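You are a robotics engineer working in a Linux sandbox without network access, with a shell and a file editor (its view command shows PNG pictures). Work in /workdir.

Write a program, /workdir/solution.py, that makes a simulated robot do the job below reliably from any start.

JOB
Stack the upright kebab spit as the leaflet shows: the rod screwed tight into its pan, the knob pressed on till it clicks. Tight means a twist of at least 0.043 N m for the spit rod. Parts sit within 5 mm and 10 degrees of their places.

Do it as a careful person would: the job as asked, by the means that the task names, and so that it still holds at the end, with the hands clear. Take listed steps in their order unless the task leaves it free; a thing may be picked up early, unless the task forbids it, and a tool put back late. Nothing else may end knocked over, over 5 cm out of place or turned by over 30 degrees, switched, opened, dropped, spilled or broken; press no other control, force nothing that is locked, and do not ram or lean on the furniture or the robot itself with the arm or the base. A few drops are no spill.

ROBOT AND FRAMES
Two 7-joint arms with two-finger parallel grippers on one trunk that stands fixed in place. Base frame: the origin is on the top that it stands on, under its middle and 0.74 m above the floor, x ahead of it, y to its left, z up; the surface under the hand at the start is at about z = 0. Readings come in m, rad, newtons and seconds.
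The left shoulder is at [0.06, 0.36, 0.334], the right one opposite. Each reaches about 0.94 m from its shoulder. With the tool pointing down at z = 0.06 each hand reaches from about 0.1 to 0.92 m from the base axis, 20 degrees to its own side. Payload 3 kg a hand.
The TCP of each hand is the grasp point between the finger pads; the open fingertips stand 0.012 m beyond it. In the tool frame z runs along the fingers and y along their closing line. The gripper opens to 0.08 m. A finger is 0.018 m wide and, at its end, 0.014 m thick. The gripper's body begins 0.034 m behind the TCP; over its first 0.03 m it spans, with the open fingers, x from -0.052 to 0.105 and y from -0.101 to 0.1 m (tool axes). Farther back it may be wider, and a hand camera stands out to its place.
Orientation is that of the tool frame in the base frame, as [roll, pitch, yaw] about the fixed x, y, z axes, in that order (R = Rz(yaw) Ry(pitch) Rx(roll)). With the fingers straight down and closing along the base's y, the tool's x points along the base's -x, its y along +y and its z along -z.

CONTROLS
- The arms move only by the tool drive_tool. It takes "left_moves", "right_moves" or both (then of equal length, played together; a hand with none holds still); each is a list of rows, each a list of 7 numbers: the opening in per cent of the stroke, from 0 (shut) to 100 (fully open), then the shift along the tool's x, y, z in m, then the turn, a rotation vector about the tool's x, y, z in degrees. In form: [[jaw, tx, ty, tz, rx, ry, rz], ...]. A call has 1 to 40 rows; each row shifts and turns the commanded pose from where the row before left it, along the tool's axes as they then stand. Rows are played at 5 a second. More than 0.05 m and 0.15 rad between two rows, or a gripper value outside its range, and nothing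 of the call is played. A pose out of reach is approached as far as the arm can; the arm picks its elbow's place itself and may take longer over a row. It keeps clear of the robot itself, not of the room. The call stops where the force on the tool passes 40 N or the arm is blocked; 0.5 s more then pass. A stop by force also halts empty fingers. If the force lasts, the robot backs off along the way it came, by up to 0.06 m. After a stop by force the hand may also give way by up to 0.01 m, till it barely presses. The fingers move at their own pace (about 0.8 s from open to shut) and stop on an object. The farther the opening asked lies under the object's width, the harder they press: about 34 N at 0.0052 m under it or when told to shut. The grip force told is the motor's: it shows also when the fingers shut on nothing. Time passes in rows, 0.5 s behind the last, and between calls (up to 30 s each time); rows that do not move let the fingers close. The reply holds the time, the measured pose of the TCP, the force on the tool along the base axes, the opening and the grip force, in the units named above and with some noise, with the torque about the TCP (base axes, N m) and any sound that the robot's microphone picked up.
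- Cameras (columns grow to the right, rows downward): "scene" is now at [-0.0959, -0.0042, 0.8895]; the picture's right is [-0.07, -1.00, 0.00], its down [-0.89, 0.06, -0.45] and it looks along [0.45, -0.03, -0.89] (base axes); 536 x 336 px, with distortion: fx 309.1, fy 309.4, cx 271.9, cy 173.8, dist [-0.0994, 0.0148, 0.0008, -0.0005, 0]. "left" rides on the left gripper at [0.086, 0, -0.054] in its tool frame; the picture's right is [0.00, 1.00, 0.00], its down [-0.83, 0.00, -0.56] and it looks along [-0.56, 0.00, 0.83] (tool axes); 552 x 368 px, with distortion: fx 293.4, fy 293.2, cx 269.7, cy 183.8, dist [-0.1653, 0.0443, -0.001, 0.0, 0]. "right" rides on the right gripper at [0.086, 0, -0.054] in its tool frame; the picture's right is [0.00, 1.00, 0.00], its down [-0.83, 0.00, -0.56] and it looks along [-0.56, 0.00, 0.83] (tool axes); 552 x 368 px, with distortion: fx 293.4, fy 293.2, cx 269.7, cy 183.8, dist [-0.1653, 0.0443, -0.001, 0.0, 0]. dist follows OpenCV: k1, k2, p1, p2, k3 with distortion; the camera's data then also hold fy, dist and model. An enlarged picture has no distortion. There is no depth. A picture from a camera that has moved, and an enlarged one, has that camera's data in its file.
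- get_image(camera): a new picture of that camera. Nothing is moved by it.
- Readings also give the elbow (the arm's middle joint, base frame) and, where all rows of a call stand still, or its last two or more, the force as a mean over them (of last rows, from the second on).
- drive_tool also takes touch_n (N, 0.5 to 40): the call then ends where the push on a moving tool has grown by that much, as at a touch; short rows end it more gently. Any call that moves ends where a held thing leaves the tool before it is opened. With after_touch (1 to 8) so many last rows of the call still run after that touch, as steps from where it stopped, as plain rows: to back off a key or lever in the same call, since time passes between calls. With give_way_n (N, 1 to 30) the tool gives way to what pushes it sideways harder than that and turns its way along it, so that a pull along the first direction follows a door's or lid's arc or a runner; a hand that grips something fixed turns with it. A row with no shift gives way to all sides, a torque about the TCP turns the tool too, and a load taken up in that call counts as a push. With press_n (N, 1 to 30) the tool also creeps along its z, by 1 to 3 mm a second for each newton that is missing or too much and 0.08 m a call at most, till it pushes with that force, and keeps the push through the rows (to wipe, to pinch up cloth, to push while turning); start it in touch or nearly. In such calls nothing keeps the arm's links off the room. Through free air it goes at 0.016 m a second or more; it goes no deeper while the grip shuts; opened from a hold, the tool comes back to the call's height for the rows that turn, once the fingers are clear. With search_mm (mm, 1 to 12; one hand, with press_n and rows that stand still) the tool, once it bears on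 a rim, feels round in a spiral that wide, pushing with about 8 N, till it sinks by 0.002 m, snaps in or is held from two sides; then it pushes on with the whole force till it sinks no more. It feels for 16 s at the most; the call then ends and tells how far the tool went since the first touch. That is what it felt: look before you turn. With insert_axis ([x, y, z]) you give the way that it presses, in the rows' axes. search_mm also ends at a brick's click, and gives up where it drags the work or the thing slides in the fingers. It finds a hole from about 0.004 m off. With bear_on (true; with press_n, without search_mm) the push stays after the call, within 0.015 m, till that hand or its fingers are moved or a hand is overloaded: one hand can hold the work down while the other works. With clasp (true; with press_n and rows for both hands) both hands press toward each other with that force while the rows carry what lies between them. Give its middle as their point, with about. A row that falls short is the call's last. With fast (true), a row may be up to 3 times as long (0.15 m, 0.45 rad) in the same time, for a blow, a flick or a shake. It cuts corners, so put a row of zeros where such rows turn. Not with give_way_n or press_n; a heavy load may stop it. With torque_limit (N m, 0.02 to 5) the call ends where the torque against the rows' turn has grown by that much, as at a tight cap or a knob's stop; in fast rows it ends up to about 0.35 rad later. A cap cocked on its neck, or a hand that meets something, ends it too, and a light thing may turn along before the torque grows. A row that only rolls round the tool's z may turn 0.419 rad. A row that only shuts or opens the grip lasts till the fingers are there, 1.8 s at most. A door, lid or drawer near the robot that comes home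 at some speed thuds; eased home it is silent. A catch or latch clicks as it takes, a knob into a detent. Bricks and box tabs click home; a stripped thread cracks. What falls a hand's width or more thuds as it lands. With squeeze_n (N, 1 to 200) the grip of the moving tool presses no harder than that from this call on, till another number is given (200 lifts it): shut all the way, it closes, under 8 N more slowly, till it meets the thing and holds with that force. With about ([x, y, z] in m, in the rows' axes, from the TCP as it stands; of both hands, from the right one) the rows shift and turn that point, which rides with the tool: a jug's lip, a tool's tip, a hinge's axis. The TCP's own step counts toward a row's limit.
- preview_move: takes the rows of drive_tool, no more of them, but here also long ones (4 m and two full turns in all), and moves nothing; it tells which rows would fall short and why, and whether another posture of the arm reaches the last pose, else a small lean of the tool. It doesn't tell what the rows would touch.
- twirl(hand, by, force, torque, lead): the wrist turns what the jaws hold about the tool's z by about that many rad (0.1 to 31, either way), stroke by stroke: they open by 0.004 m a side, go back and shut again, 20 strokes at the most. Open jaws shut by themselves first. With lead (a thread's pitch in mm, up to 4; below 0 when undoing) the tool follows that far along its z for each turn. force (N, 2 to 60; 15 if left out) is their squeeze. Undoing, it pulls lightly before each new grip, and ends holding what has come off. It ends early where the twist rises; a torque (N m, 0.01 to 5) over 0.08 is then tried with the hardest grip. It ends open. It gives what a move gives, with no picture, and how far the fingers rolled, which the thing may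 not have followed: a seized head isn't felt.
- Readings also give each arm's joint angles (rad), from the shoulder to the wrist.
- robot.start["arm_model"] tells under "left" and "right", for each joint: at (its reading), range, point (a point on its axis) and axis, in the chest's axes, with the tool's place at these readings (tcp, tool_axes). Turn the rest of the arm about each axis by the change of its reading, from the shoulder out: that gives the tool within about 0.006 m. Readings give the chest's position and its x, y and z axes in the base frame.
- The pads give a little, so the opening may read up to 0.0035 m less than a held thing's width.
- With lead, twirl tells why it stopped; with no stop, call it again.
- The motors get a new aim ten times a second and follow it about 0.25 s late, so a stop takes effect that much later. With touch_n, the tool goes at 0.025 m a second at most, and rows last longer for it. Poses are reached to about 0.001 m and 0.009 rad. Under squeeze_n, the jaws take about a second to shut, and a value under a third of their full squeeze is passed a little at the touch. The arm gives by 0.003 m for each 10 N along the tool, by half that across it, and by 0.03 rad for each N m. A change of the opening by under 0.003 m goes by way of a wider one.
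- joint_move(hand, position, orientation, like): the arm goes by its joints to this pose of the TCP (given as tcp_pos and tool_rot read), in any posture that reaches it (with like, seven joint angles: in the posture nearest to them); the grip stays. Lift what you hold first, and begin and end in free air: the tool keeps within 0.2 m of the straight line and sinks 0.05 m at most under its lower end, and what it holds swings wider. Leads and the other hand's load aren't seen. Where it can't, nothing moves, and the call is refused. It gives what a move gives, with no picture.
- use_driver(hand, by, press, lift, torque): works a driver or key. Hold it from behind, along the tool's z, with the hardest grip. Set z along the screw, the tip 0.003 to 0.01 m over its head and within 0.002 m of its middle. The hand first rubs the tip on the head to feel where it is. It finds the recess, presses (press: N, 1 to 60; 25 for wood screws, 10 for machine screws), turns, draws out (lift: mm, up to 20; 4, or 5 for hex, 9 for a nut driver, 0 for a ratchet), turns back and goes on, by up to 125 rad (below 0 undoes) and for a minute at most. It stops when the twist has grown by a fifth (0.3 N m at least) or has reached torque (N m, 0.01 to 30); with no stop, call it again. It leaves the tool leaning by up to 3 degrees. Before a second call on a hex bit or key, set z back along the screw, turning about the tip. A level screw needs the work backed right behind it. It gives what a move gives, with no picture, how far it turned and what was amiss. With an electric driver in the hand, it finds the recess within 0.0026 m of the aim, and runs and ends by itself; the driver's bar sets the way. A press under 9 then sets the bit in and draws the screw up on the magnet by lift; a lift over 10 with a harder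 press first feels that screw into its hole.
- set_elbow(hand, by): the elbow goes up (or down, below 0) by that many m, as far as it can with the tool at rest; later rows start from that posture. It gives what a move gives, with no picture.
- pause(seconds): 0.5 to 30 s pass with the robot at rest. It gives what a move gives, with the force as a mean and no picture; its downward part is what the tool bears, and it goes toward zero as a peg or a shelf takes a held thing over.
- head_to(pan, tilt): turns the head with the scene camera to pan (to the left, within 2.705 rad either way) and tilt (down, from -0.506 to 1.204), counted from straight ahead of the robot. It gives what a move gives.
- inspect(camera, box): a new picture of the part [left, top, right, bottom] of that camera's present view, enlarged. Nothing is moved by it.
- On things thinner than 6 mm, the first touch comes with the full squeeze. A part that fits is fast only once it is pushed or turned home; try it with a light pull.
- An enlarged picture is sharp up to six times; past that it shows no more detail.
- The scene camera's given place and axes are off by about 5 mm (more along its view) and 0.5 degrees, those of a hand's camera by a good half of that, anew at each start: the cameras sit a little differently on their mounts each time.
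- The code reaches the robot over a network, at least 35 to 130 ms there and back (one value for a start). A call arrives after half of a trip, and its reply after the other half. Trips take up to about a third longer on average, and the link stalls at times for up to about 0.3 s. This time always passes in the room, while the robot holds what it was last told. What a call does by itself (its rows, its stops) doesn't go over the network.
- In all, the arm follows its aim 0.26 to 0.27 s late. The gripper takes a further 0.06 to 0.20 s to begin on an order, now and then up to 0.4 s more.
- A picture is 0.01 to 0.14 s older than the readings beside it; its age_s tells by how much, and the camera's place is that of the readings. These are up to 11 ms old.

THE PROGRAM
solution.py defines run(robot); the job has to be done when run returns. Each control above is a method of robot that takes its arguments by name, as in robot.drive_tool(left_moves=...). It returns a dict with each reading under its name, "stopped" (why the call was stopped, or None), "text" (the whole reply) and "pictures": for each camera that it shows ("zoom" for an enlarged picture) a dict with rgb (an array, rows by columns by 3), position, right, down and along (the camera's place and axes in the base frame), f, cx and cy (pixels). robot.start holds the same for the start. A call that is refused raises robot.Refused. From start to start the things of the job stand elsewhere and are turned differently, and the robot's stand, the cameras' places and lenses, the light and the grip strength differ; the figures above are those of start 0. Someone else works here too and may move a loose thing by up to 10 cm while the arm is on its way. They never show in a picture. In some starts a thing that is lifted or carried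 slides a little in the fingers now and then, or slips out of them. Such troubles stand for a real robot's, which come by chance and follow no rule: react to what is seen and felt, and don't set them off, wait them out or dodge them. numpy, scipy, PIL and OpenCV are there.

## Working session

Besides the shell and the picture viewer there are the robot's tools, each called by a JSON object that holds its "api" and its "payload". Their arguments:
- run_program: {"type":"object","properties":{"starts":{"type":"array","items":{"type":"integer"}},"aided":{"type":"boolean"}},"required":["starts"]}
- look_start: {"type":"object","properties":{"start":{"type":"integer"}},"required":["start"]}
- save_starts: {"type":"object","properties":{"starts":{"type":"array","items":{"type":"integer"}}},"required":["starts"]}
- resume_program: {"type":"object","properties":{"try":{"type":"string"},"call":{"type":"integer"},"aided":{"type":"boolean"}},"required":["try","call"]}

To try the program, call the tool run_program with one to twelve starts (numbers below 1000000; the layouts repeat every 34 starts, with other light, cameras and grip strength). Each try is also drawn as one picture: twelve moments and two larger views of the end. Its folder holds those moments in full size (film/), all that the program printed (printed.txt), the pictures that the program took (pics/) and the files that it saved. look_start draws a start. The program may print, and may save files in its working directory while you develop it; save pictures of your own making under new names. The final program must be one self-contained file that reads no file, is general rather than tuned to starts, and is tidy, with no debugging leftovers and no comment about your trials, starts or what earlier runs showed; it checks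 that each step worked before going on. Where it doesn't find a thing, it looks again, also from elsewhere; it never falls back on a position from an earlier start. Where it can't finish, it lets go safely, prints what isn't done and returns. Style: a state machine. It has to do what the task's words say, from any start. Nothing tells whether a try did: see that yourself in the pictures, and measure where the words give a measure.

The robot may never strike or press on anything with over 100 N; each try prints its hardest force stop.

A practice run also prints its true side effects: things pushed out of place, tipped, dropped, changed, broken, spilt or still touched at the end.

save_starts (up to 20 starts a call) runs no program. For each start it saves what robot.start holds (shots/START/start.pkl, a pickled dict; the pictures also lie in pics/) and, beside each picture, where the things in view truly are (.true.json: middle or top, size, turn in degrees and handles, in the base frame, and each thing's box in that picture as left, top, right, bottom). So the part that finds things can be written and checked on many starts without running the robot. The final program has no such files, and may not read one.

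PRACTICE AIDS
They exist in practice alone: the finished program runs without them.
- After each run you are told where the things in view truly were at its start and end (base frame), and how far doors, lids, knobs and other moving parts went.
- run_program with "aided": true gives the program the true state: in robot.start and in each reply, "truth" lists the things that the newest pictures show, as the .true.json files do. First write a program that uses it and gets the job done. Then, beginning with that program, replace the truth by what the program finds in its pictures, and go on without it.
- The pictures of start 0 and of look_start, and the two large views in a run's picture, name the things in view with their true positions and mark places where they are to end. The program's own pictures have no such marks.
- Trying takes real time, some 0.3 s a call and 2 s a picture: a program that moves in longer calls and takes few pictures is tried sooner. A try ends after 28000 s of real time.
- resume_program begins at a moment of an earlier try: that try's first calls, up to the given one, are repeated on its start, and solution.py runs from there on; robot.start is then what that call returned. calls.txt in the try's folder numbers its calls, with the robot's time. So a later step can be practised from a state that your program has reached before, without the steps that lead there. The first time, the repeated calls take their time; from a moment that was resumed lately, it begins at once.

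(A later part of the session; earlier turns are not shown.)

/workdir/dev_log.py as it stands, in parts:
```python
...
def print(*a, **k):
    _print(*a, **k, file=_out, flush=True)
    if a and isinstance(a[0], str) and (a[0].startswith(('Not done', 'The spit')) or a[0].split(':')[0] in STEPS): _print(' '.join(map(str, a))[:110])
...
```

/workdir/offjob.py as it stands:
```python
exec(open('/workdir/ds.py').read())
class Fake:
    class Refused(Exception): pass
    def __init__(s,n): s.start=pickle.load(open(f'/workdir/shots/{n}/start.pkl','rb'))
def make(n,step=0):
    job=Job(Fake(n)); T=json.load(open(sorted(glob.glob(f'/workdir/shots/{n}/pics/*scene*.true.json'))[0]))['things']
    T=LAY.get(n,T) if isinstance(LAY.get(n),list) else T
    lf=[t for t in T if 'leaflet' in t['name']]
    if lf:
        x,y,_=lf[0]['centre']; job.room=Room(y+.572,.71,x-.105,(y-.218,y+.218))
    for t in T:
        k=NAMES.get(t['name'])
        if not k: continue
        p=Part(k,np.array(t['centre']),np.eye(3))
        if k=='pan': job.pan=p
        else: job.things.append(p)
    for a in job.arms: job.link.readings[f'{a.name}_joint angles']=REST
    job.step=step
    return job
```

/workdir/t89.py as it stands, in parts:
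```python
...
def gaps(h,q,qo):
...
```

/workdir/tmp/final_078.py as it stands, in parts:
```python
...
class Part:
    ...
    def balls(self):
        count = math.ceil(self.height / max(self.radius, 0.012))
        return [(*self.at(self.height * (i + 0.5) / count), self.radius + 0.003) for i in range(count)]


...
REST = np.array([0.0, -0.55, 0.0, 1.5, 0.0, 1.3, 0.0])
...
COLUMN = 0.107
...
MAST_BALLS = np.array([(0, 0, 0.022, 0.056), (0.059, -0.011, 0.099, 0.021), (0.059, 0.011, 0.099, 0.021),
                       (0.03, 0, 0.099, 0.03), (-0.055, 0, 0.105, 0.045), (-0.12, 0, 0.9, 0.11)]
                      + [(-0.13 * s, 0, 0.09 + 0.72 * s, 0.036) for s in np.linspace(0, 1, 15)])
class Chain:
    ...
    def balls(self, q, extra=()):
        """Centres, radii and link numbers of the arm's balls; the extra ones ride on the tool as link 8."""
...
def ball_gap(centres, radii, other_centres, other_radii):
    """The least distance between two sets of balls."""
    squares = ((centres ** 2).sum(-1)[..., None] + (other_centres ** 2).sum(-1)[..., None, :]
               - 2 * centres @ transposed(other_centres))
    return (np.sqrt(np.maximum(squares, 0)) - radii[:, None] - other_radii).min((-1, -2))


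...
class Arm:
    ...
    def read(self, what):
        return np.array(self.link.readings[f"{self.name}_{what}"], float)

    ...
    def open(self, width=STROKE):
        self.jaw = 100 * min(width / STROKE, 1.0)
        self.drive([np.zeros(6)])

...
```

View /workdir/runs/081_start2088/film.png

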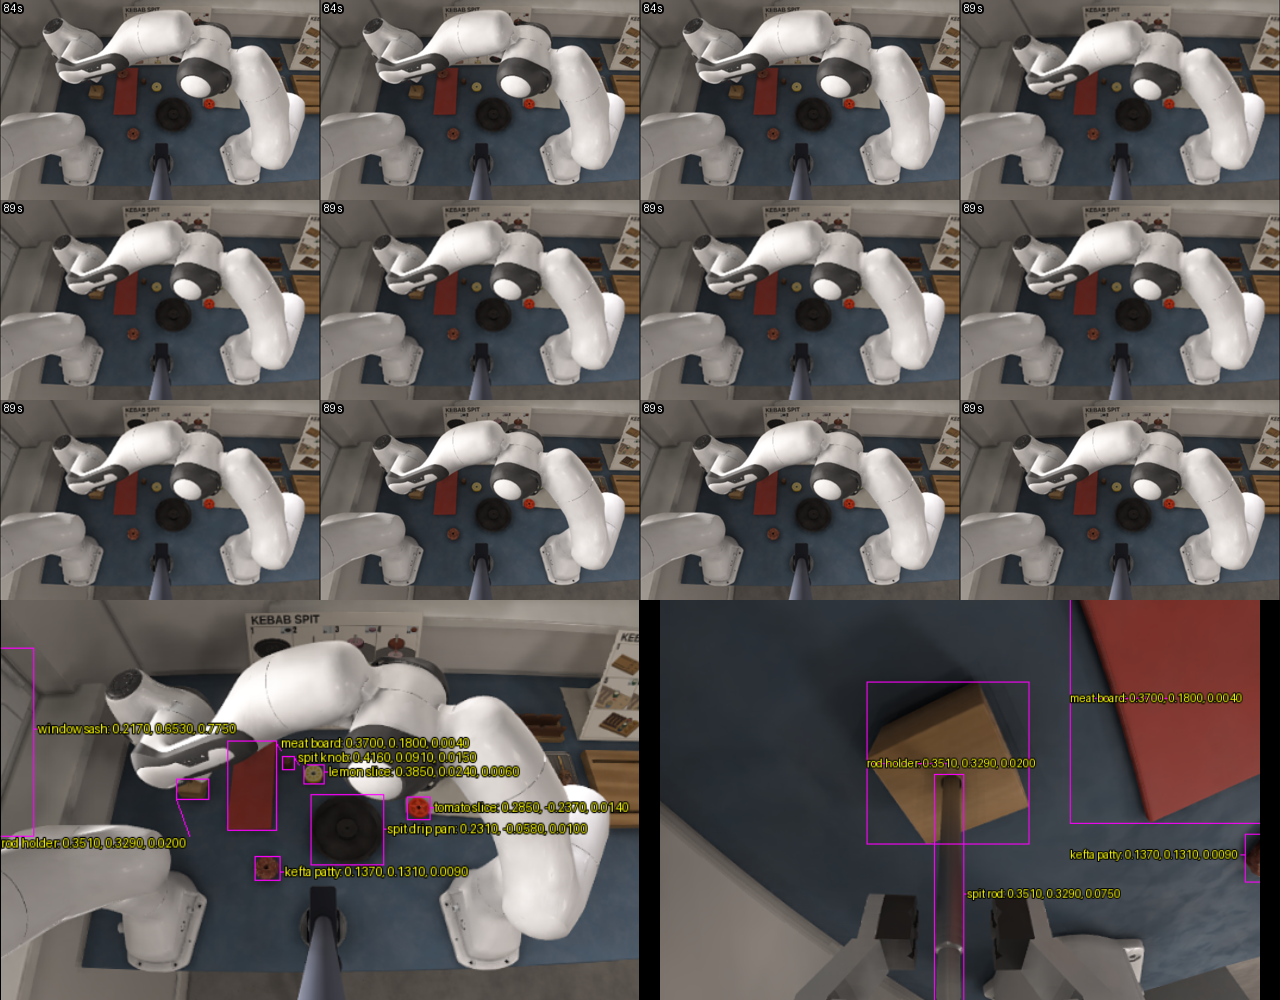

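```bash
cd /workdir && cmp solution.py tmp/final_078.py
```

```text
(no output)
```

{"api": "run_program", "payload": {"starts": [2098,2099,2100,2101,2102,2103,2104,2105,2106,2107]}}

```text
start 2098: the program ran to its end; ended at 677 s after 341 calls; force stops 0; side effects: none; picture: runs/082_start2098/film.png
truly, at the start (base frame, m): spit drip pan middle [0.283, 0.041, 0.01], turned -93.0 degrees; onion slice middle [0.468, -0.336, 0.007], turned -9.0 degrees; kefta patty middle [0.424, 0.423, 0.009], turned 15.0 degrees; tomato slice middle [0.126, -0.064, 0.006], turned -169.0 degrees; kefta patty middle [0.253, 0.268, 0.017], turned -169.0 degrees; zucchini slice middle [0.309, -0.355, 0.007], turned -58.0 degrees; kefta patty middle [0.542, 0.286, 0.009], turned 161.0 degrees; lemon slice middle [0.108, -0.237, 0.006], turned 125.0 degrees; spit rod middle [0.313, 0.348, 0.075], turned -94.0 degrees; spit knob middle [0.438, -0.201, 0.015], turned -4.0 degrees; leaflet middle [0.569, 0.01, 0.133], turned -90.0 degrees; rod holder middle [0.313, 0.348, 0.02], turned -94.0 degrees; meat board middle [0.285, 0.224, 0.004], turned -98.0 degrees
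truly, at the end (base frame, m): spit drip pan middle [0.283, 0.042, 0.01], turned -93.0 degrees; onion slice middle [0.284, 0.043, 0.027], turned 107.0 degrees; kefta patty middle [0.284, 0.042, 0.043], turned -37.0 degrees; tomato slice middle [0.283, 0.042, 0.058], turned -140.0 degrees; kefta patty middle [0.283, 0.041, 0.073], turned -179.0 degrees; zucchini slice middle [0.284, 0.044, 0.088], turned -34.0 degrees; kefta patty middle [0.283, 0.042, 0.104], turned 25.0 degrees; lemon slice middle [0.283, 0.041, 0.119], turned 48.0 degrees; spit rod middle [0.283, 0.042, 0.078], turned -124.0 degrees; spit knob middle [0.283, 0.042, 0.145], turned 4.0 degrees; second left window handle middle [0.729, -0.414, 0.637], turned to 0.0 degrees (shut 0.0, open 90.0); second left window sash middle [0.803, -0.161, 0.775], turned to 0.0 degrees (shut 0.0, open 80.0)
truly, parts that move: second left window sash turns from 0 (shut) to 80 (open) degrees: 0 at the start, 0 to 0 on the way, 0 at the end; second left window handle turns from 0 (shut) to 90 (open) degrees: 0 at the start, 0 to 0 on the way, 0 at the end
The spit is stacked.

start 2099: the program ran to its end; ended at 638 s after 318 calls; force stops 0; side effects: none; picture: runs/082_start2099/film.png
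truly, at the start (base frame, m): spit drip pan middle [0.338, 0.022, 0.01], turned -90.0 degrees; onion slice middle [0.196, -0.317, 0.007], turned 85.0 degrees; kefta patty middle [0.505, 0.321, 0.009], turned 95.0 degrees; tomato slice middle [0.417, -0.335, 0.013], turned -175.0 degrees; kefta patty middle [0.279, 0.175, 0.017], turned -174.0 degrees; zucchini slice middle [0.154, 0.057, 0.007], turned 168.0 degrees; kefta patty middle [0.416, 0.179, 0.017], turned 14.0 degrees; lemon slice middle [0.354, -0.151, 0.014], turned 95.0 degrees; spit rod middle [0.31, 0.31, 0.075], turned -105.0 degrees; spit knob middle [0.523, -0.211, 0.015], turned 176.0 degrees; leaflet middle [0.62, 0.039, 0.133], turned -91.0 degrees; meat board middle [0.346, 0.195, 0.004], turned -88.0 degrees; rod holder middle [0.31, 0.31, 0.02], turned -105.0 degrees; vegetable board middle [0.325, -0.257, 0.004], turned -73.0 degrees
truly, at the end (base frame, m): spit drip pan middle [0.338, 0.024, 0.01], turned -91.0 degrees; onion slice middle [0.339, 0.024, 0.027], turned 45.0 degrees; kefta patty middle [0.338, 0.023, 0.104], turned 45.0 degrees; tomato slice middle [0.339, 0.024, 0.058], turned 58.0 degrees; kefta patty middle [0.338, 0.023, 0.073], turned -132.0 degrees; zucchini slice middle [0.338, 0.024, 0.088], turned 98.0 degrees; kefta patty middle [0.338, 0.024, 0.043], turned -46.0 degrees; lemon slice middle [0.339, 0.024, 0.119], turned 95.0 degrees; spit knob middle [0.338, 0.024, 0.145], turned -135.0 degrees; second left window handle middle [0.779, -0.414, 0.637], turned to 0.0 degrees (shut 0.0, open 90.0); window sash middle [0.217, 0.703, 0.775], turned to 0.0 degrees (shut 0.0, open 80.0)
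truly, parts that move: second left window sash turns from 0 (shut) to 80 (open) degrees: 0 at the start, 0 to 0 on the way, 0 at the end; window sash turns from 0 (shut) to 80 (open) degrees: 0 at the start, 0 to 0 on the way, 0 at the end; second left window handle turns from 0 (shut) to 90 (open) degrees: 0 at the start, 0 to 0 on the way, 0 at the end
The spit is stacked.

start 2100: the program ran to its end; ended at 654 s after 326 calls; force stops 0; side effects: none; picture: runs/082_start2100/film.png
truly, at the start (base frame, m): spit drip pan middle [0.201, 0.013, 0.01], turned 88.0 degrees; onion slice middle [0.184, -0.216, 0.007], turned 168.0 degrees; kefta patty middle [0.172, 0.244, 0.009], turned 4.0 degrees; tomato slice middle [0.421, -0.339, 0.014], turned -132.0 degrees; kefta patty middle [0.311, 0.188, 0.017], turned 80.0 degrees; zucchini slice middle [0.328, -0.31, 0.015], turned -59.0 degrees; kefta patty middle [0.341, -0.075, 0.009], turned -172.0 degrees; lemon slice middle [0.377, 0.024, 0.006], turned 52.0 degrees; spit rod middle [0.43, 0.298, 0.075], turned -76.0 degrees; spit knob middle [0.483, -0.183, 0.015], turned 80.0 degrees; leaflet middle [0.619, -0.04, 0.133], turned -90.0 degrees; rod holder middle [0.43, 0.298, 0.02], turned -76.0 degrees; meat board middle [0.37, 0.18, 0.004], turned -90.0 degrees; vegetable board middle [0.342, -0.254, 0.004], turned -90.0 degrees
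truly, at the end (base frame, m): spit drip pan middle [0.2, 0.013, 0.01], turned 88.0 degrees; onion slice middle [0.201, 0.013, 0.027], turned 166.0 degrees; kefta patty middle [0.201, 0.014, 0.043], turned 114.0 degrees; tomato slice middle [0.2, 0.013, 0.058], turned -61.0 degrees; kefta patty middle [0.199, 0.012, 0.104], turned 90.0 degrees; zucchini slice middle [0.2, 0.012, 0.088], turned -39.0 degrees; kefta patty middle [0.199, 0.013, 0.073], turned -142.0 degrees; lemon slice middle [0.2, 0.013, 0.119], turned 62.0 degrees; spit rod middle [0.2, 0.013, 0.078], turned -125.0 degrees; spit knob middle [0.2, 0.013, 0.145], turned 11.0 degrees; window sash middle [0.217, 0.653, 0.775], turned to 0.0 degrees (shut 0.0, open 80.0); second left window handle middle [0.779, -0.464, 0.637], turned to 0.0 degrees (shut 0.0, open 90.0); second left window sash middle [0.853, -0.211, 0.775], turned to 0.0 degrees (shut 0.0, open 80.0)
truly, parts that move: window sash turns from 0 (shut) to 80 (open) degrees: 0 at the start, 0 to 0 on the way, 0 at the end; second left window sash turns from 0 (shut) to 80 (open) degrees: 0 at the start, 0 to 0 on the way, 0 at the end; second left window handle turns from 0 (shut) to 90 (open) degrees: 0 at the start, 0 to 0 on the way, 0 at the end
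knob: it is not where it seemed to be
The spit is stacked.

start 2101: the program ran to its end; ended at 752 s after 375 calls; force stops 0; side effects: none; picture: runs/082_start2101/film.png
truly, at the start (base frame, m): spit drip pan middle [0.173, 0.169, 0.01], turned 136.0 degrees; onion slice middle [0.466, -0.176, 0.012], turned 29.0 degrees; tomato slice middle [0.157, -0.005, 0.006], turned 69.0 degrees; kefta patty middle [0.548, 0.458, 0.009], turned -91.0 degrees; zucchini slice middle [0.177, -0.148, 0.007], turned 174.0 degrees; kefta patty middle [0.396, 0.38, 0.017], turned -29.0 degrees; lemon slice middle [0.406, -0.008, 0.014], turned 56.0 degrees; spit rod middle [0.365, 0.511, 0.075], turned -92.0 degrees; spit knob middle [0.431, 0.063, 0.015], turned -16.0 degrees; rod holder middle [0.365, 0.511, 0.02], turned -92.0 degrees; meat board middle [0.37, 0.38, 0.004], turned -90.0 degrees; leaflet middle [0.623, 0.147, 0.133], turned -91.0 degrees; vegetable board middle [0.355, -0.105, 0.004], turned -90.0 degrees
truly, at the end (base frame, m): spit drip pan middle [0.173, 0.169, 0.01], turned 136.0 degrees; onion slice middle [0.173, 0.17, 0.027], turned 15.0 degrees; kefta patty middle [0.172, 0.169, 0.104], turned 137.0 degrees; tomato slice middle [0.173, 0.17, 0.058], turned 70.0 degrees; kefta patty middle [0.174, 0.169, 0.073], turned -180.0 degrees; zucchini slice middle [0.172, 0.17, 0.088], turned -165.0 degrees; kefta patty middle [0.174, 0.17, 0.043], turned -9.0 degrees; lemon slice middle [0.174, 0.17, 0.119], turned 87.0 degrees; spit rod middle [0.173, 0.169, 0.078], turned 4.0 degrees; spit knob middle [0.173, 0.169, 0.145], turned 111.0 degrees; second left window handle middle [0.779, -0.265, 0.637], turned to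 0.0 degrees (shut 0.0, open 90.0)
truly, parts that move: second left window sash turns from 0 (shut) to 80 (open) degrees: 0 at the start, 0 to 0 on the way, 0 at the end; second left window handle turns from 0 (shut) to 90 (open) degrees: 0 at the start, 0 to 0 on the way, 0 at the end
The spit is stacked.

start 2102: the program ran to its end; ended at 652 s after 324 calls; force stops 0; side effects: none; picture: runs/082_start2102/film.png
truly, at the start (base frame, m): spit drip pan middle [0.382, -0.018, 0.01], turned -110.0 degrees; onion slice middle [0.247, -0.404, 0.007], turned -104.0 degrees; kefta patty middle [0.506, 0.282, 0.009], turned 5.0 degrees; tomato slice middle [0.169, -0.049, 0.006], turned -137.0 degrees; kefta patty middle [0.239, 0.305, 0.009], turned 137.0 degrees; zucchini slice middle [0.167, -0.182, 0.007], turned -54.0 degrees; kefta patty middle [0.323, 0.42, 0.009], turned 32.0 degrees; lemon slice middle [0.3, -0.273, 0.014], turned 80.0 degrees; spit rod middle [0.397, 0.288, 0.075], turned -82.0 degrees; spit knob middle [0.483, -0.22, 0.015], turned -80.0 degrees; leaflet middle [0.628, -0.036, 0.133], turned -90.0 degrees; meat board middle [0.37, 0.18, 0.004], turned -90.0 degrees; rod holder middle [0.397, 0.288, 0.02], turned -82.0 degrees
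truly, at the end (base frame, m): spit drip pan middle [0.381, -0.018, 0.01], turned -110.0 degrees; onion slice middle [0.381, -0.018, 0.027], turned -151.0 degrees; kefta patty middle [0.382, -0.018, 0.073], turned 1.0 degrees; tomato slice middle [0.382, -0.017, 0.058], turned -149.0 degrees; kefta patty middle [0.381, -0.018, 0.043], turned 73.0 degrees; zucchini slice middle [0.382, -0.018, 0.088], turned -3.0 degrees; kefta patty middle [0.381, -0.018, 0.104], turned -173.0 degrees; lemon slice middle [0.381, -0.017, 0.119], turned 97.0 degrees; spit rod middle [0.381, -0.018, 0.078], turned -123.0 degrees; spit knob middle [0.381, -0.018, 0.145], turned -90.0 degrees; window sash middle [0.217, 0.653, 0.775], turned to 0.0 degrees (shut 0.0, open 80.0); second left window handle middle [0.779, -0.464, 0.637], turned to 0.0 degrees (shut 0.0, open 90.0); second left window sash middle [0.853, -0.211, 0.775], turned to 0.0 degrees (shut 0.0, open 80.0)
truly, parts that move: window sash turns from 0 (shut) to 80 (open) degrees: 0 at the start, 0 to 0 on the way, 0 at the end; second left window sash turns from 0 (shut) to 80 (open) degrees: 0 at the start, 0 to 0 on the way, 0 at the end; second left window handle turns from 0 (shut) to 90 (open) degrees: 0 at the start, 0 to 0 on the way, 0 at the end
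The spit is stacked.

start 2103: the program ran to its end; ended at 653 s after 335 calls; force stops 0; side effects: none; picture: runs/082_start2103/film.png
truly, at the start (base frame, m): spit drip pan middle [0.345, -0.051, 0.01], turned -95.0 degrees; onion slice middle [0.309, -0.337, 0.015], turned 174.0 degrees; kefta patty middle [0.117, 0.011, 0.009], turned -5.0 degrees; tomato slice middle [0.295, -0.225, 0.014], turned -103.0 degrees; kefta patty middle [0.166, 0.215, 0.009], turned -136.0 degrees; zucchini slice middle [0.159, -0.163, 0.007], turned -136.0 degrees; kefta patty middle [0.509, 0.315, 0.009], turned -74.0 degrees; lemon slice middle [0.397, -0.403, 0.006], turned -114.0 degrees; spit rod middle [0.382, 0.324, 0.075], turned -104.0 degrees; spit knob middle [0.359, 0.081, 0.015], turned -154.0 degrees; leaflet middle [0.619, -0.04, 0.133], turned -90.0 degrees; meat board middle [0.37, 0.18, 0.004], turned -90.0 degrees; rod holder middle [0.382, 0.324, 0.02], turned -104.0 degrees; vegetable board middle [0.34, -0.27, 0.004], turned -90.0 degrees
truly, at the end (base frame, m): spit drip pan middle [0.344, -0.052, 0.01], turned -95.0 degrees; onion slice middle [0.343, -0.051, 0.027], turned -155.0 degrees; kefta patty middle [0.344, -0.051, 0.104], turned 5.0 degrees; tomato slice middle [0.345, -0.052, 0.058], turned -93.0 degrees; kefta patty middle [0.344, -0.052, 0.073], turned -156.0 degrees; zucchini slice middle [0.344, -0.052, 0.088], turned -107.0 degrees; kefta patty middle [0.345, -0.051, 0.043], turned -134.0 degrees; lemon slice middle [0.344, -0.052, 0.119], turned -54.0 degrees; spit rod middle [0.344, -0.052, 0.078], turned -130.0 degrees; spit knob middle [0.344, -0.052, 0.145], turned -154.0 degrees; window sash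 middle [0.217, 0.653, 0.775], turned to 0.0 degrees (shut 0.0, open 80.0); second left window handle middle [0.779, -0.465, 0.637], turned to 0.0 degrees (shut 0.0, open 90.0); second left window sash middle [0.853, -0.211, 0.775], turned to 0.0 degrees (shut 0.0, open 80.0)
truly, parts that move: window sash turns from 0 (shut) to 80 (open) degrees: 0 at the start, 0 to 0 on the way, 0 at the end; second left window sash turns from 0 (shut) to 80 (open) degrees: 0 at the start, 0 to 0 on the way, 0 at the end; second left window handle turns from 0 (shut) to 90 (open) degrees: 0 at the start, 0 to 0 on the way, 0 at the end
The spit is stacked.

start 2104: the program ran to its end; ended at 739 s after 372 calls; force stops 0; side effects: none; picture: runs/082_start2104/film.png
truly, at the start (base frame, m): spit drip pan middle [0.297, -0.008, 0.01], turned -85.0 degrees; onion slice middle [0.288, -0.199, 0.015], turned -75.0 degrees; kefta patty middle [0.099, 0.156, 0.014], turned -63.0 degrees; tomato slice middle [0.148, -0.128, 0.006], turned 83.0 degrees; kefta patty middle [0.228, 0.329, 0.009], turned 29.0 degrees; zucchini slice middle [0.06, -0.136, 0.007], turned 156.0 degrees; kefta patty middle [0.527, 0.309, 0.009], turned -156.0 degrees; lemon slice middle [0.414, -0.218, 0.011], turned -175.0 degrees; spit rod middle [0.357, 0.335, 0.075], turned -91.0 degrees; spit knob middle [0.119, -0.008, 0.015], turned 134.0 degrees; leaflet middle [0.569, 0.01, 0.133], turned -89.0 degrees; rod holder middle [0.357, 0.335, 0.02], turned -91.0 degrees; meat board middle [0.223, 0.201, 0.004], turned -102.0 degrees; vegetable board middle [0.303, -0.257, 0.004], turned -90.0 degrees
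truly, at the end (base frame, m): spit drip pan middle [0.298, -0.008, 0.01], turned -85.0 degrees; onion slice middle [0.297, -0.008, 0.027], turned -65.0 degrees; kefta patty middle [0.299, -0.009, 0.073], turned -118.0 degrees; tomato slice middle [0.299, -0.009, 0.058], turned 122.0 degrees; kefta patty middle [0.299, -0.009, 0.043], turned 62.0 degrees; zucchini slice middle [0.298, -0.009, 0.088], turned -53.0 degrees; kefta patty middle [0.297, -0.008, 0.104], turned 94.0 degrees; lemon slice middle [0.299, -0.008, 0.119], turned -142.0 degrees; spit rod middle [0.298, -0.008, 0.078], turned -95.0 degrees; spit knob middle [0.298, -0.008, 0.145], turned 131.0 degrees; second left window handle middle [0.729, -0.415, 0.637], turned to 0.0 degrees (shut 0.0, open 90.0); second left window sash middle [0.803, -0.161, 0.775], turned to 0.0 degrees (shut 0.0, open 80.0)
truly, parts that move: second left window sash turns from 0 (shut) to 80 (open) degrees: 0 at the start, 0 to 0 on the way, 0 at the end; second left window handle turns from 0 (shut) to 90 (open) degrees: 0 at the start, 0 to 0 on the way, 0 at the end
zucchini: stopped (right hand): the arm was blocked (arm near the robot's body); the commanded pose is now the measured one
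The spit is stacked.

start 2105: the program ran to its end; ended at 628 s after 313 calls; force stops 0; side effects: none; picture: runs/082_start2105/film.png
truly, at the start (base frame, m): spit drip pan middle [0.242, -0.019, 0.01], turned 56.0 degrees; onion slice middle [0.502, -0.393, 0.007], turned -111.0 degrees; kefta patty middle [0.353, 0.215, 0.017], turned -112.0 degrees; tomato slice middle [0.448, -0.09, 0.006], turned -61.0 degrees; kefta patty middle [0.424, 0.085, 0.009], turned 20.0 degrees; zucchini slice middle [0.363, -0.241, 0.015], turned -22.0 degrees; kefta patty middle [0.524, 0.256, 0.013], turned -1.0 degrees; lemon slice middle [0.193, -0.333, 0.006], turned -60.0 degrees; spit rod middle [0.38, 0.322, 0.075], turned -116.0 degrees; spit knob middle [0.461, -0.017, 0.015], turned 131.0 degrees; leaflet middle [0.619, -0.04, 0.133], turned -90.0 degrees; rod holder middle [0.379, 0.322, 0.02], turned -116.0 degrees; meat board middle [0.365, 0.195, 0.004], turned -90.0 degrees; vegetable board middle [0.359, -0.317, 0.004], turned -78.0 degrees
truly, at the end (base frame, m): spit drip pan middle [0.241, -0.019, 0.01], turned 55.0 degrees; onion slice middle [0.241, -0.019, 0.027], turned -41.0 degrees; kefta patty middle [0.241, -0.018, 0.073], turned -102.0 degrees; tomato slice middle [0.241, -0.019, 0.058], turned -45.0 degrees; kefta patty middle [0.242, -0.019, 0.043], turned 30.0 degrees; zucchini slice middle [0.242, -0.019, 0.088], turned 17.0 degrees; kefta patty middle [0.241, -0.019, 0.104], turned -80.0 degrees; lemon slice middle [0.241, -0.018, 0.119], turned -130.0 degrees; spit rod middle [0.241, -0.019, 0.078], turned -104.0 degrees; spit knob middle [0.241, -0.019, 0.145], turned 123.0 degrees; window sash middle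 [0.217, 0.653, 0.775], turned to 0.0 degrees (shut 0.0, open 80.0); second left window handle middle [0.779, -0.464, 0.637], turned to 0.0 degrees (shut 0.0, open 90.0); second left window sash middle [0.853, -0.211, 0.775], turned to 0.0 degrees (shut 0.0, open 80.0)
truly, parts that move: window sash turns from 0 (shut) to 80 (open) degrees: 0 at the start, 0 to 0 on the way, 0 at the end; second left window sash turns from 0 (shut) to 80 (open) degrees: 0 at the start, 0 to 0 on the way, 0 at the end; second left window handle turns from 0 (shut) to 90 (open) degrees: 0 at the start, 0 to 0 on the way, 0 at the end
The spit is stacked.

start 2106: the program ran to its end; ended at 679 s after 327 calls; force stops 0; side effects: none; picture: runs/082_start2106/film.png
truly, at the start (base frame, m): spit drip pan middle [0.323, -0.03, 0.01], turned -87.0 degrees; onion slice middle [0.436, -0.359, 0.015], turned 89.0 degrees; kefta patty middle [0.512, 0.403, 0.009], turned -32.0 degrees; tomato slice middle [0.411, -0.189, 0.012], turned -92.0 degrees; kefta patty middle [0.382, 0.377, 0.009], turned -143.0 degrees; zucchini slice middle [0.282, -0.367, 0.015], turned 73.0 degrees; kefta patty middle [0.554, 0.256, 0.009], turned -133.0 degrees; lemon slice middle [0.13, -0.225, 0.006], turned -161.0 degrees; spit rod middle [0.234, 0.333, 0.075], turned -72.0 degrees; spit knob middle [0.15, -0.019, 0.015], turned 10.0 degrees; leaflet middle [0.621, -0.027, 0.133], turned -91.0 degrees; rod holder middle [0.234, 0.333, 0.02], turned -72.0 degrees; meat board middle [0.37, 0.18, 0.004], turned -90.0 degrees
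truly, at the end (base frame, m): spit drip pan middle [0.323, -0.03, 0.01], turned -87.0 degrees; onion slice middle [0.323, -0.03, 0.027], turned 123.0 degrees; kefta patty middle [0.324, -0.03, 0.043], turned -107.0 degrees; tomato slice middle [0.322, -0.031, 0.058], turned -167.0 degrees; kefta patty middle [0.322, -0.03, 0.104], turned 33.0 degrees; zucchini slice middle [0.322, -0.03, 0.088], turned 76.0 degrees; kefta patty middle [0.323, -0.03, 0.073], turned 167.0 degrees; lemon slice middle [0.323, -0.031, 0.119], turned -122.0 degrees; spit knob middle [0.323, -0.03, 0.145], turned 13.0 degrees; window sash middle [0.217, 0.653, 0.775], turned to 0.0 degrees (shut 0.0, open 80.0); second left window handle middle [0.779, -0.464, 0.637], turned to 0.0 degrees (shut 0.0, open 90.0); second left window sash middle [0.853, -0.211, 0.775], turned to 0.0 degrees (shut 0.0, open 80.0)
truly, parts that move: window sash turns from 0 (shut) to 80 (open) degrees: 0 at the start, 0 to 0 on the way, 0 at the end; second left window sash turns from 0 (shut) to 80 (open) degrees: 0 at the start, 0 to 0 on the way, 0 at the end; second left window handle turns from 0 (shut) to 90 (open) degrees: 0 at the start, 0 to 0 on the way, 0 at the end
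The spit is stacked.

start 2107: the program ran to its end; ended at 647 s after 315 calls; force stops 0; side effects: none; picture: runs/082_start2107/film.png
truly, at the start (base frame, m): spit drip pan middle [0.305, -0.005, 0.01], turned -4.0 degrees; onion slice middle [0.489, -0.409, 0.007], turned 78.0 degrees; kefta patty middle [0.306, 0.157, 0.017], turned -52.0 degrees; tomato slice middle [0.275, -0.159, 0.012], turned 50.0 degrees; kefta patty middle [0.46, 0.235, 0.014], turned -168.0 degrees; zucchini slice middle [0.36, -0.3, 0.015], turned 170.0 degrees; kefta patty middle [0.456, 0.096, 0.014], turned 54.0 degrees; lemon slice middle [0.145, -0.125, 0.006], turned 177.0 degrees; spit rod middle [0.338, 0.299, 0.075], turned -92.0 degrees; spit knob middle [0.476, -0.2, 0.015], turned -2.0 degrees; leaflet middle [0.613, -0.059, 0.133], turned -90.0 degrees; rod holder middle [0.338, 0.299, 0.02], turned -92.0 degrees; meat board middle [0.356, 0.164, 0.004], turned -89.0 degrees
truly, at the end (base frame, m): spit drip pan middle [0.304, -0.006, 0.01], turned -4.0 degrees; onion slice middle [0.303, -0.006, 0.027], turned 150.0 degrees; kefta patty middle [0.304, -0.005, 0.104], turned -32.0 degrees; tomato slice middle [0.303, -0.006, 0.058], turned 41.0 degrees; kefta patty middle [0.304, -0.007, 0.073], turned 140.0 degrees; zucchini slice middle [0.304, -0.006, 0.088], turned -180.0 degrees; kefta patty middle [0.304, -0.005, 0.043], turned 93.0 degrees; lemon slice middle [0.304, -0.005, 0.119], turned -152.0 degrees; spit rod middle [0.304, -0.006, 0.078], turned -115.0 degrees; spit knob middle [0.304, -0.006, 0.145], turned -2.0 degrees; window sash middle [0.217, 0.653, 0.775], turned to 0.0 degrees (shut 0.0, open 80.0); second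 left window handle middle [0.779, -0.464, 0.637], turned to 0.0 degrees (shut 0.0, open 90.0); second left window sash middle [0.853, -0.211, 0.775], turned to 0.0 degrees (shut 0.0, open 80.0)
truly, parts that move: window sash turns from 0 (shut) to 80 (open) degrees: 0 at the start, 0 to 0 on the way, 0 at the end; second left window sash turns from 0 (shut) to 80 (open) degrees: 0 at the start, 0 to 0 on the way, 0 at the end; second left window handle turns from 0 (shut) to 90 (open) degrees: 0 at the start, 0 to 0 on the way, 0 at the end
The spit is stacked.
```

```bash
cd /workdir && cmp solution.py tmp/final_078.py; cat runs/082_start2104/printed.txt; grep -n head_to runs/082_start2104/calls.txt; n=$(grep head_to runs/082_start2104/calls.txt | tail -1 | cut -d' ' -f1); sed -n "$((n-22)),$((n+1))p" runs/082_start2104/calls.txt; grep -c . runs/0{78,79,82}_*/printed.txt | grep -v ':1$'
```

```text
zucchini: stopped (right hand): the arm was blocked (arm near the robot's body); the commanded pose is now the measured one
The spit is stacked.
7:7 15.9 s head_to
221:221 494.5 s head_to
199 462.7 s drive_tool
200 463.8 s drive_tool
201 465.1 s drive_tool
202 466.2 s drive_tool
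203 468.4 s drive_tool
204 471.2 s drive_tool
205 471.2 s inspect
206 472.4 s drive_tool
207 474.7 s drive_tool
208 475.8 s joint_move
209 475.9 s inspect
210 476.0 s inspect
211 478.5 s joint_move
212 478.5 s inspect
213 480.5 s joint_move
214 482.6 s joint_move
215 484.7 s joint_move
216 486.1 s joint_move
217 486.9 s joint_move
218 489.1 s joint_move
219 490.9 s joint_move
220 493.4 s joint_move
221 494.5 s head_to
222 494.6 s get_image
runs/078_start2074/printed.txt:2
runs/079_start2088/printed.txt:2
runs/079_start2089/printed.txt:2
runs/082_start2100/printed.txt:2
runs/082_start2104/printed.txt:2
```

View /workdir/runs/082_start2104/film.png

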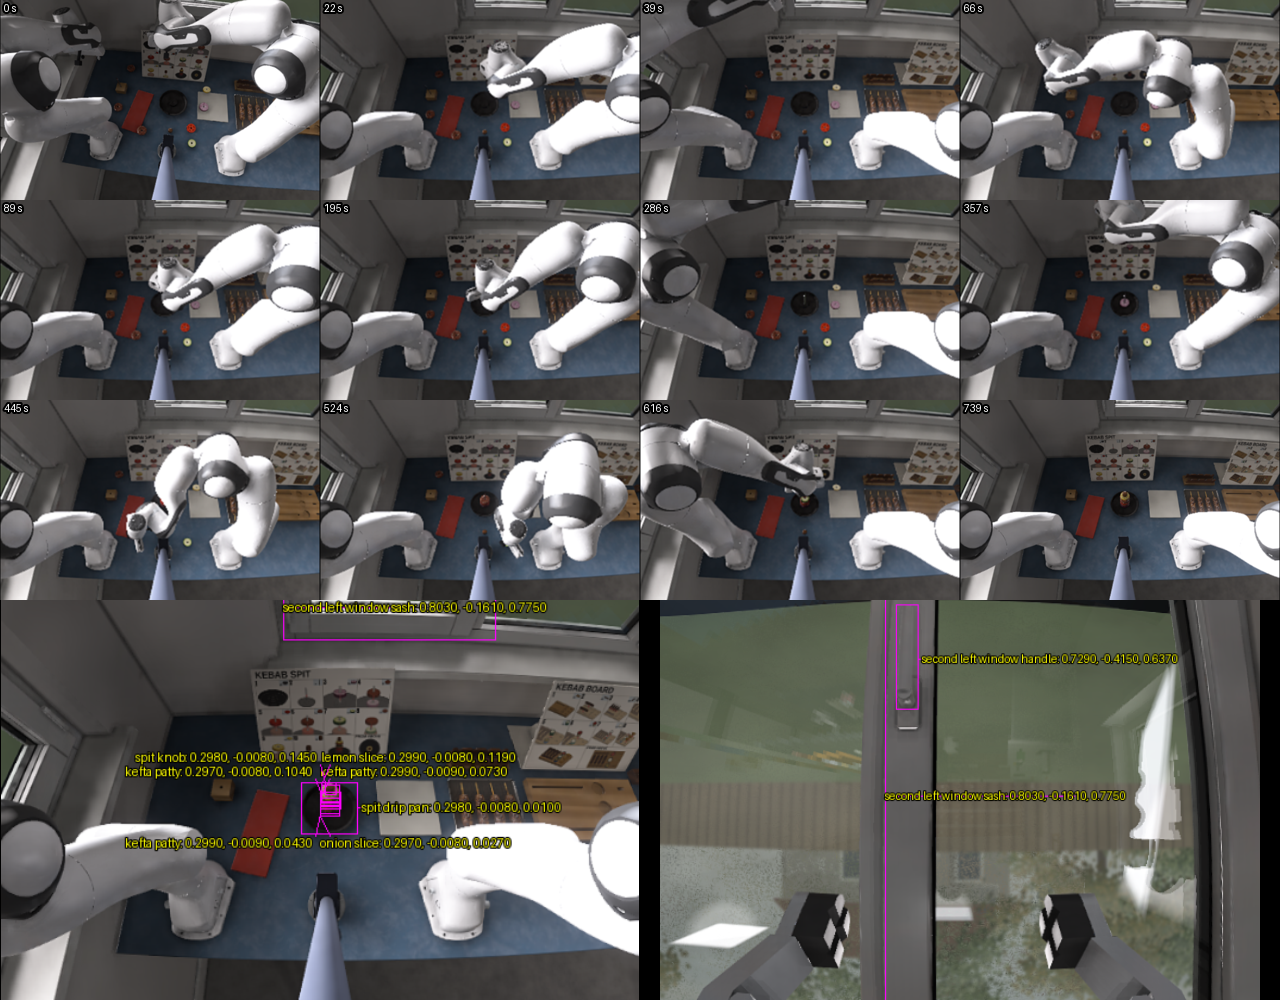

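```bash
cd /workdir; cat > solution.py <<'EOF'
def run(robot):
    print('\n'.join(l[:330] for l in robot.start['text'].split('\n') if not l.startswith(('chest','head','truth','left_'))))
EOF
```

```text
(no output)
```

{"api": "resume_program", "payload": {"try": "082_start2104", "call": 217}}

```text
start 2104: the program ran to its end; ended at 487 s after 0 calls; force stops 0; side effects: none; picture: runs/083_start2104/film.png
truly, at the start (base frame, m): spit drip pan middle [0.297, -0.008, 0.01], turned -85.0 degrees; onion slice middle [0.288, -0.199, 0.015], turned -75.0 degrees; kefta patty middle [0.099, 0.156, 0.014], turned -63.0 degrees; tomato slice middle [0.148, -0.128, 0.006], turned 83.0 degrees; kefta patty middle [0.228, 0.329, 0.009], turned 29.0 degrees; zucchini slice middle [0.06, -0.136, 0.007], turned 156.0 degrees; kefta patty middle [0.527, 0.309, 0.009], turned -156.0 degrees; lemon slice middle [0.414, -0.218, 0.011], turned -175.0 degrees; spit rod middle [0.357, 0.335, 0.075], turned -91.0 degrees; spit knob middle [0.119, -0.008, 0.015], turned 134.0 degrees; leaflet middle [0.569, 0.01, 0.133], turned -89.0 degrees; rod holder middle [0.357, 0.335, 0.02], turned -91.0 degrees; meat board middle [0.223, 0.201, 0.004], turned -102.0 degrees; vegetable board middle [0.303, -0.257, 0.004], turned -90.0 degrees
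truly, at the end (base frame, m): spit drip pan middle [0.298, -0.008, 0.01], turned -85.0 degrees; onion slice middle [0.297, -0.008, 0.027], turned -65.0 degrees; kefta patty middle [0.299, -0.009, 0.073], turned -117.0 degrees; tomato slice middle [0.299, -0.009, 0.058], turned 122.0 degrees; kefta patty middle [0.299, -0.009, 0.043], turned 62.0 degrees; zucchini slice middle [0.06, -0.136, 0.007], turned 156.0 degrees; kefta patty middle [0.527, 0.309, 0.009], turned -156.0 degrees; spit rod middle [0.298, -0.008, 0.078], turned -95.0 degrees; spit knob middle [0.119, -0.008, 0.015], turned 134.0 degrees; vegetable board middle [0.303, -0.257, 0.004], turned -90.0 degrees; meat board middle [0.223, 0.201, 0.004], turned -102.0 degrees; leaflet middle [0.569, 0.01, 0.133], turned -89.0 degrees; rod holder middle [0.357, 0.335, 0.02], turned -91.0 degrees
truly, parts that move: second left window sash turns from 0 (shut) to 80 (open) degrees: 0 at the start, 0 to 0 on the way, 0 at the end
clock: 486.9
right_tcp_pos: [0.1591, -0.05, 0.1235]
right_tool_rot: [-2.794, 0.131, -1.173]
right_force: [-0.8, -0.2, 0.6]
right_wrist_torque: [0.02, -0.03, 0.01]
right_width: 0.0722
right_finger_force: 0.1
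right_joint angles: [-0.178, -0.354, 1.281, 2.838, -1.829, -0.204, 1.07]
right_elbow: [-0.0114, -0.2678, 0.6399]
stops so far: 1
stopped (right hand): the arm was blocked (arm near the robot's body); the commanded pose is now the measured one
```

```bash
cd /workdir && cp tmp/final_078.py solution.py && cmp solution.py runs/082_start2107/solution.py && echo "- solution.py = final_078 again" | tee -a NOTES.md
```

```text
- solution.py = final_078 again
```

```bash
cd /workdir && cat > t98.py <<'EOF'
__name__='x'; exec(open('/workdir/t89.py').read())
q=np.array([-0.178, -0.354, 1.281, 2.838, -1.829, -0.204, 1.07]); print(gaps('right',q,REST))
c,r,l=C['right'].balls(q); print('folded',np.linalg.norm(c[l==5].mean(0)-C['right'].shoulder+[0,0,.15]),'mast',ball_gap(c[l>=2],r[l>=2],MAST_BALLS[:,:3],MAST_BALLS[:,3]))
off=c-C['right'].shoulder; print('own column',(np.hypot(np.hypot(off[:,0],off[:,1]),np.maximum(off[:,2]+.03,0))-r-COLUMN)[l>=5].min())
EOF
python3 t98.py; grep -n -i -E "open\(|pickle|truth|debug|todo|start [0-9]|trial" solution.py | grep -v -E "arm\.open|def open"; python3 -c "import ast;ast.parse(open('solution.py').read());print('parses')"; cmp solution.py tmp/final_078.py && echo same
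```

```text
own4=18(7-5) own5=18(5-2) col=38(5)
folded 0.2764785972494278 mast 0.04930591134426786
own column 0.03843553606465576
parses
same
```

View /workdir/runs/083_start2104/film.png

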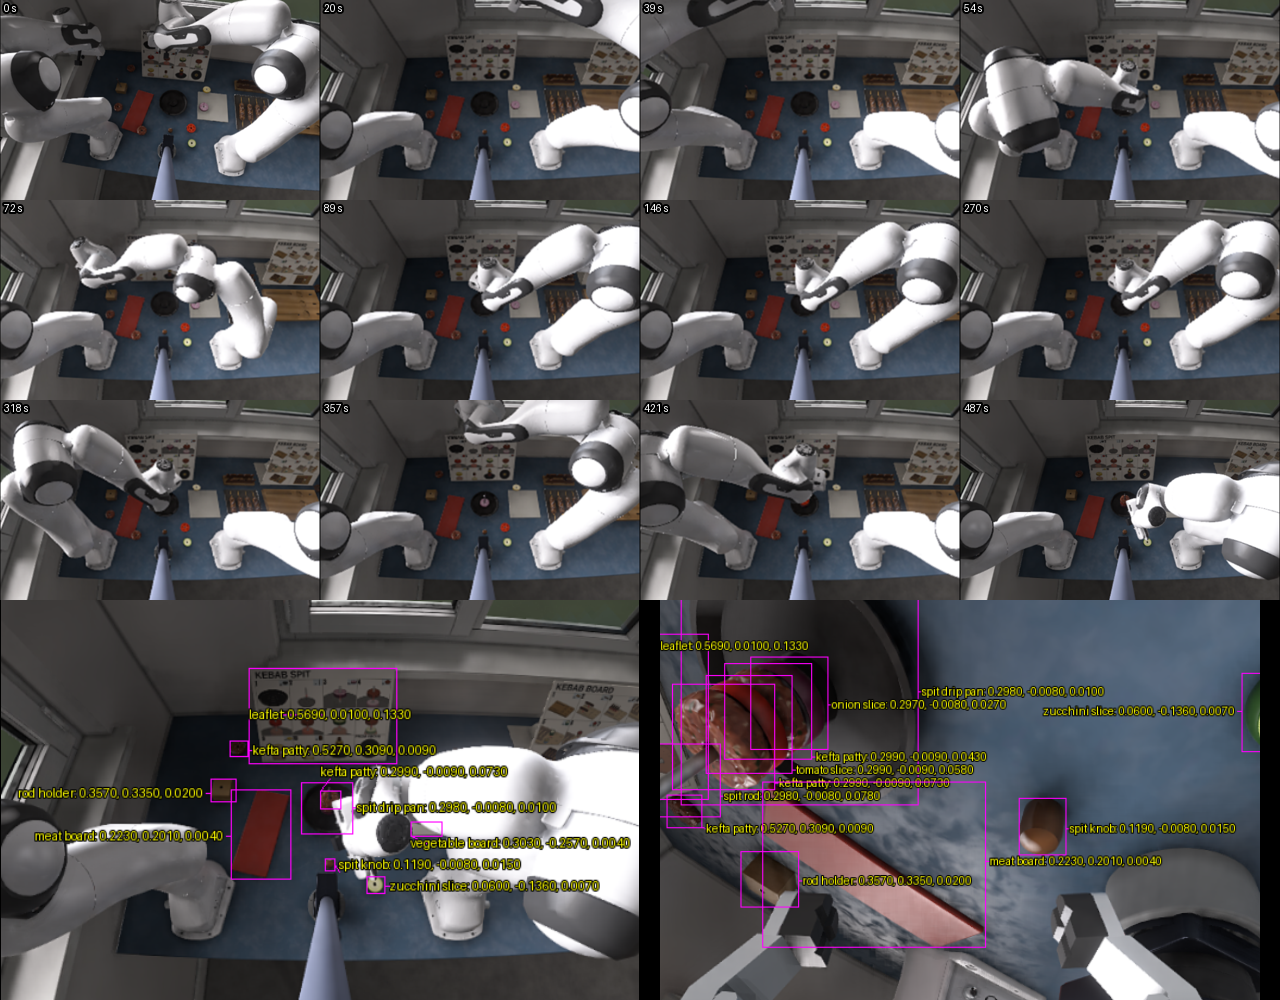

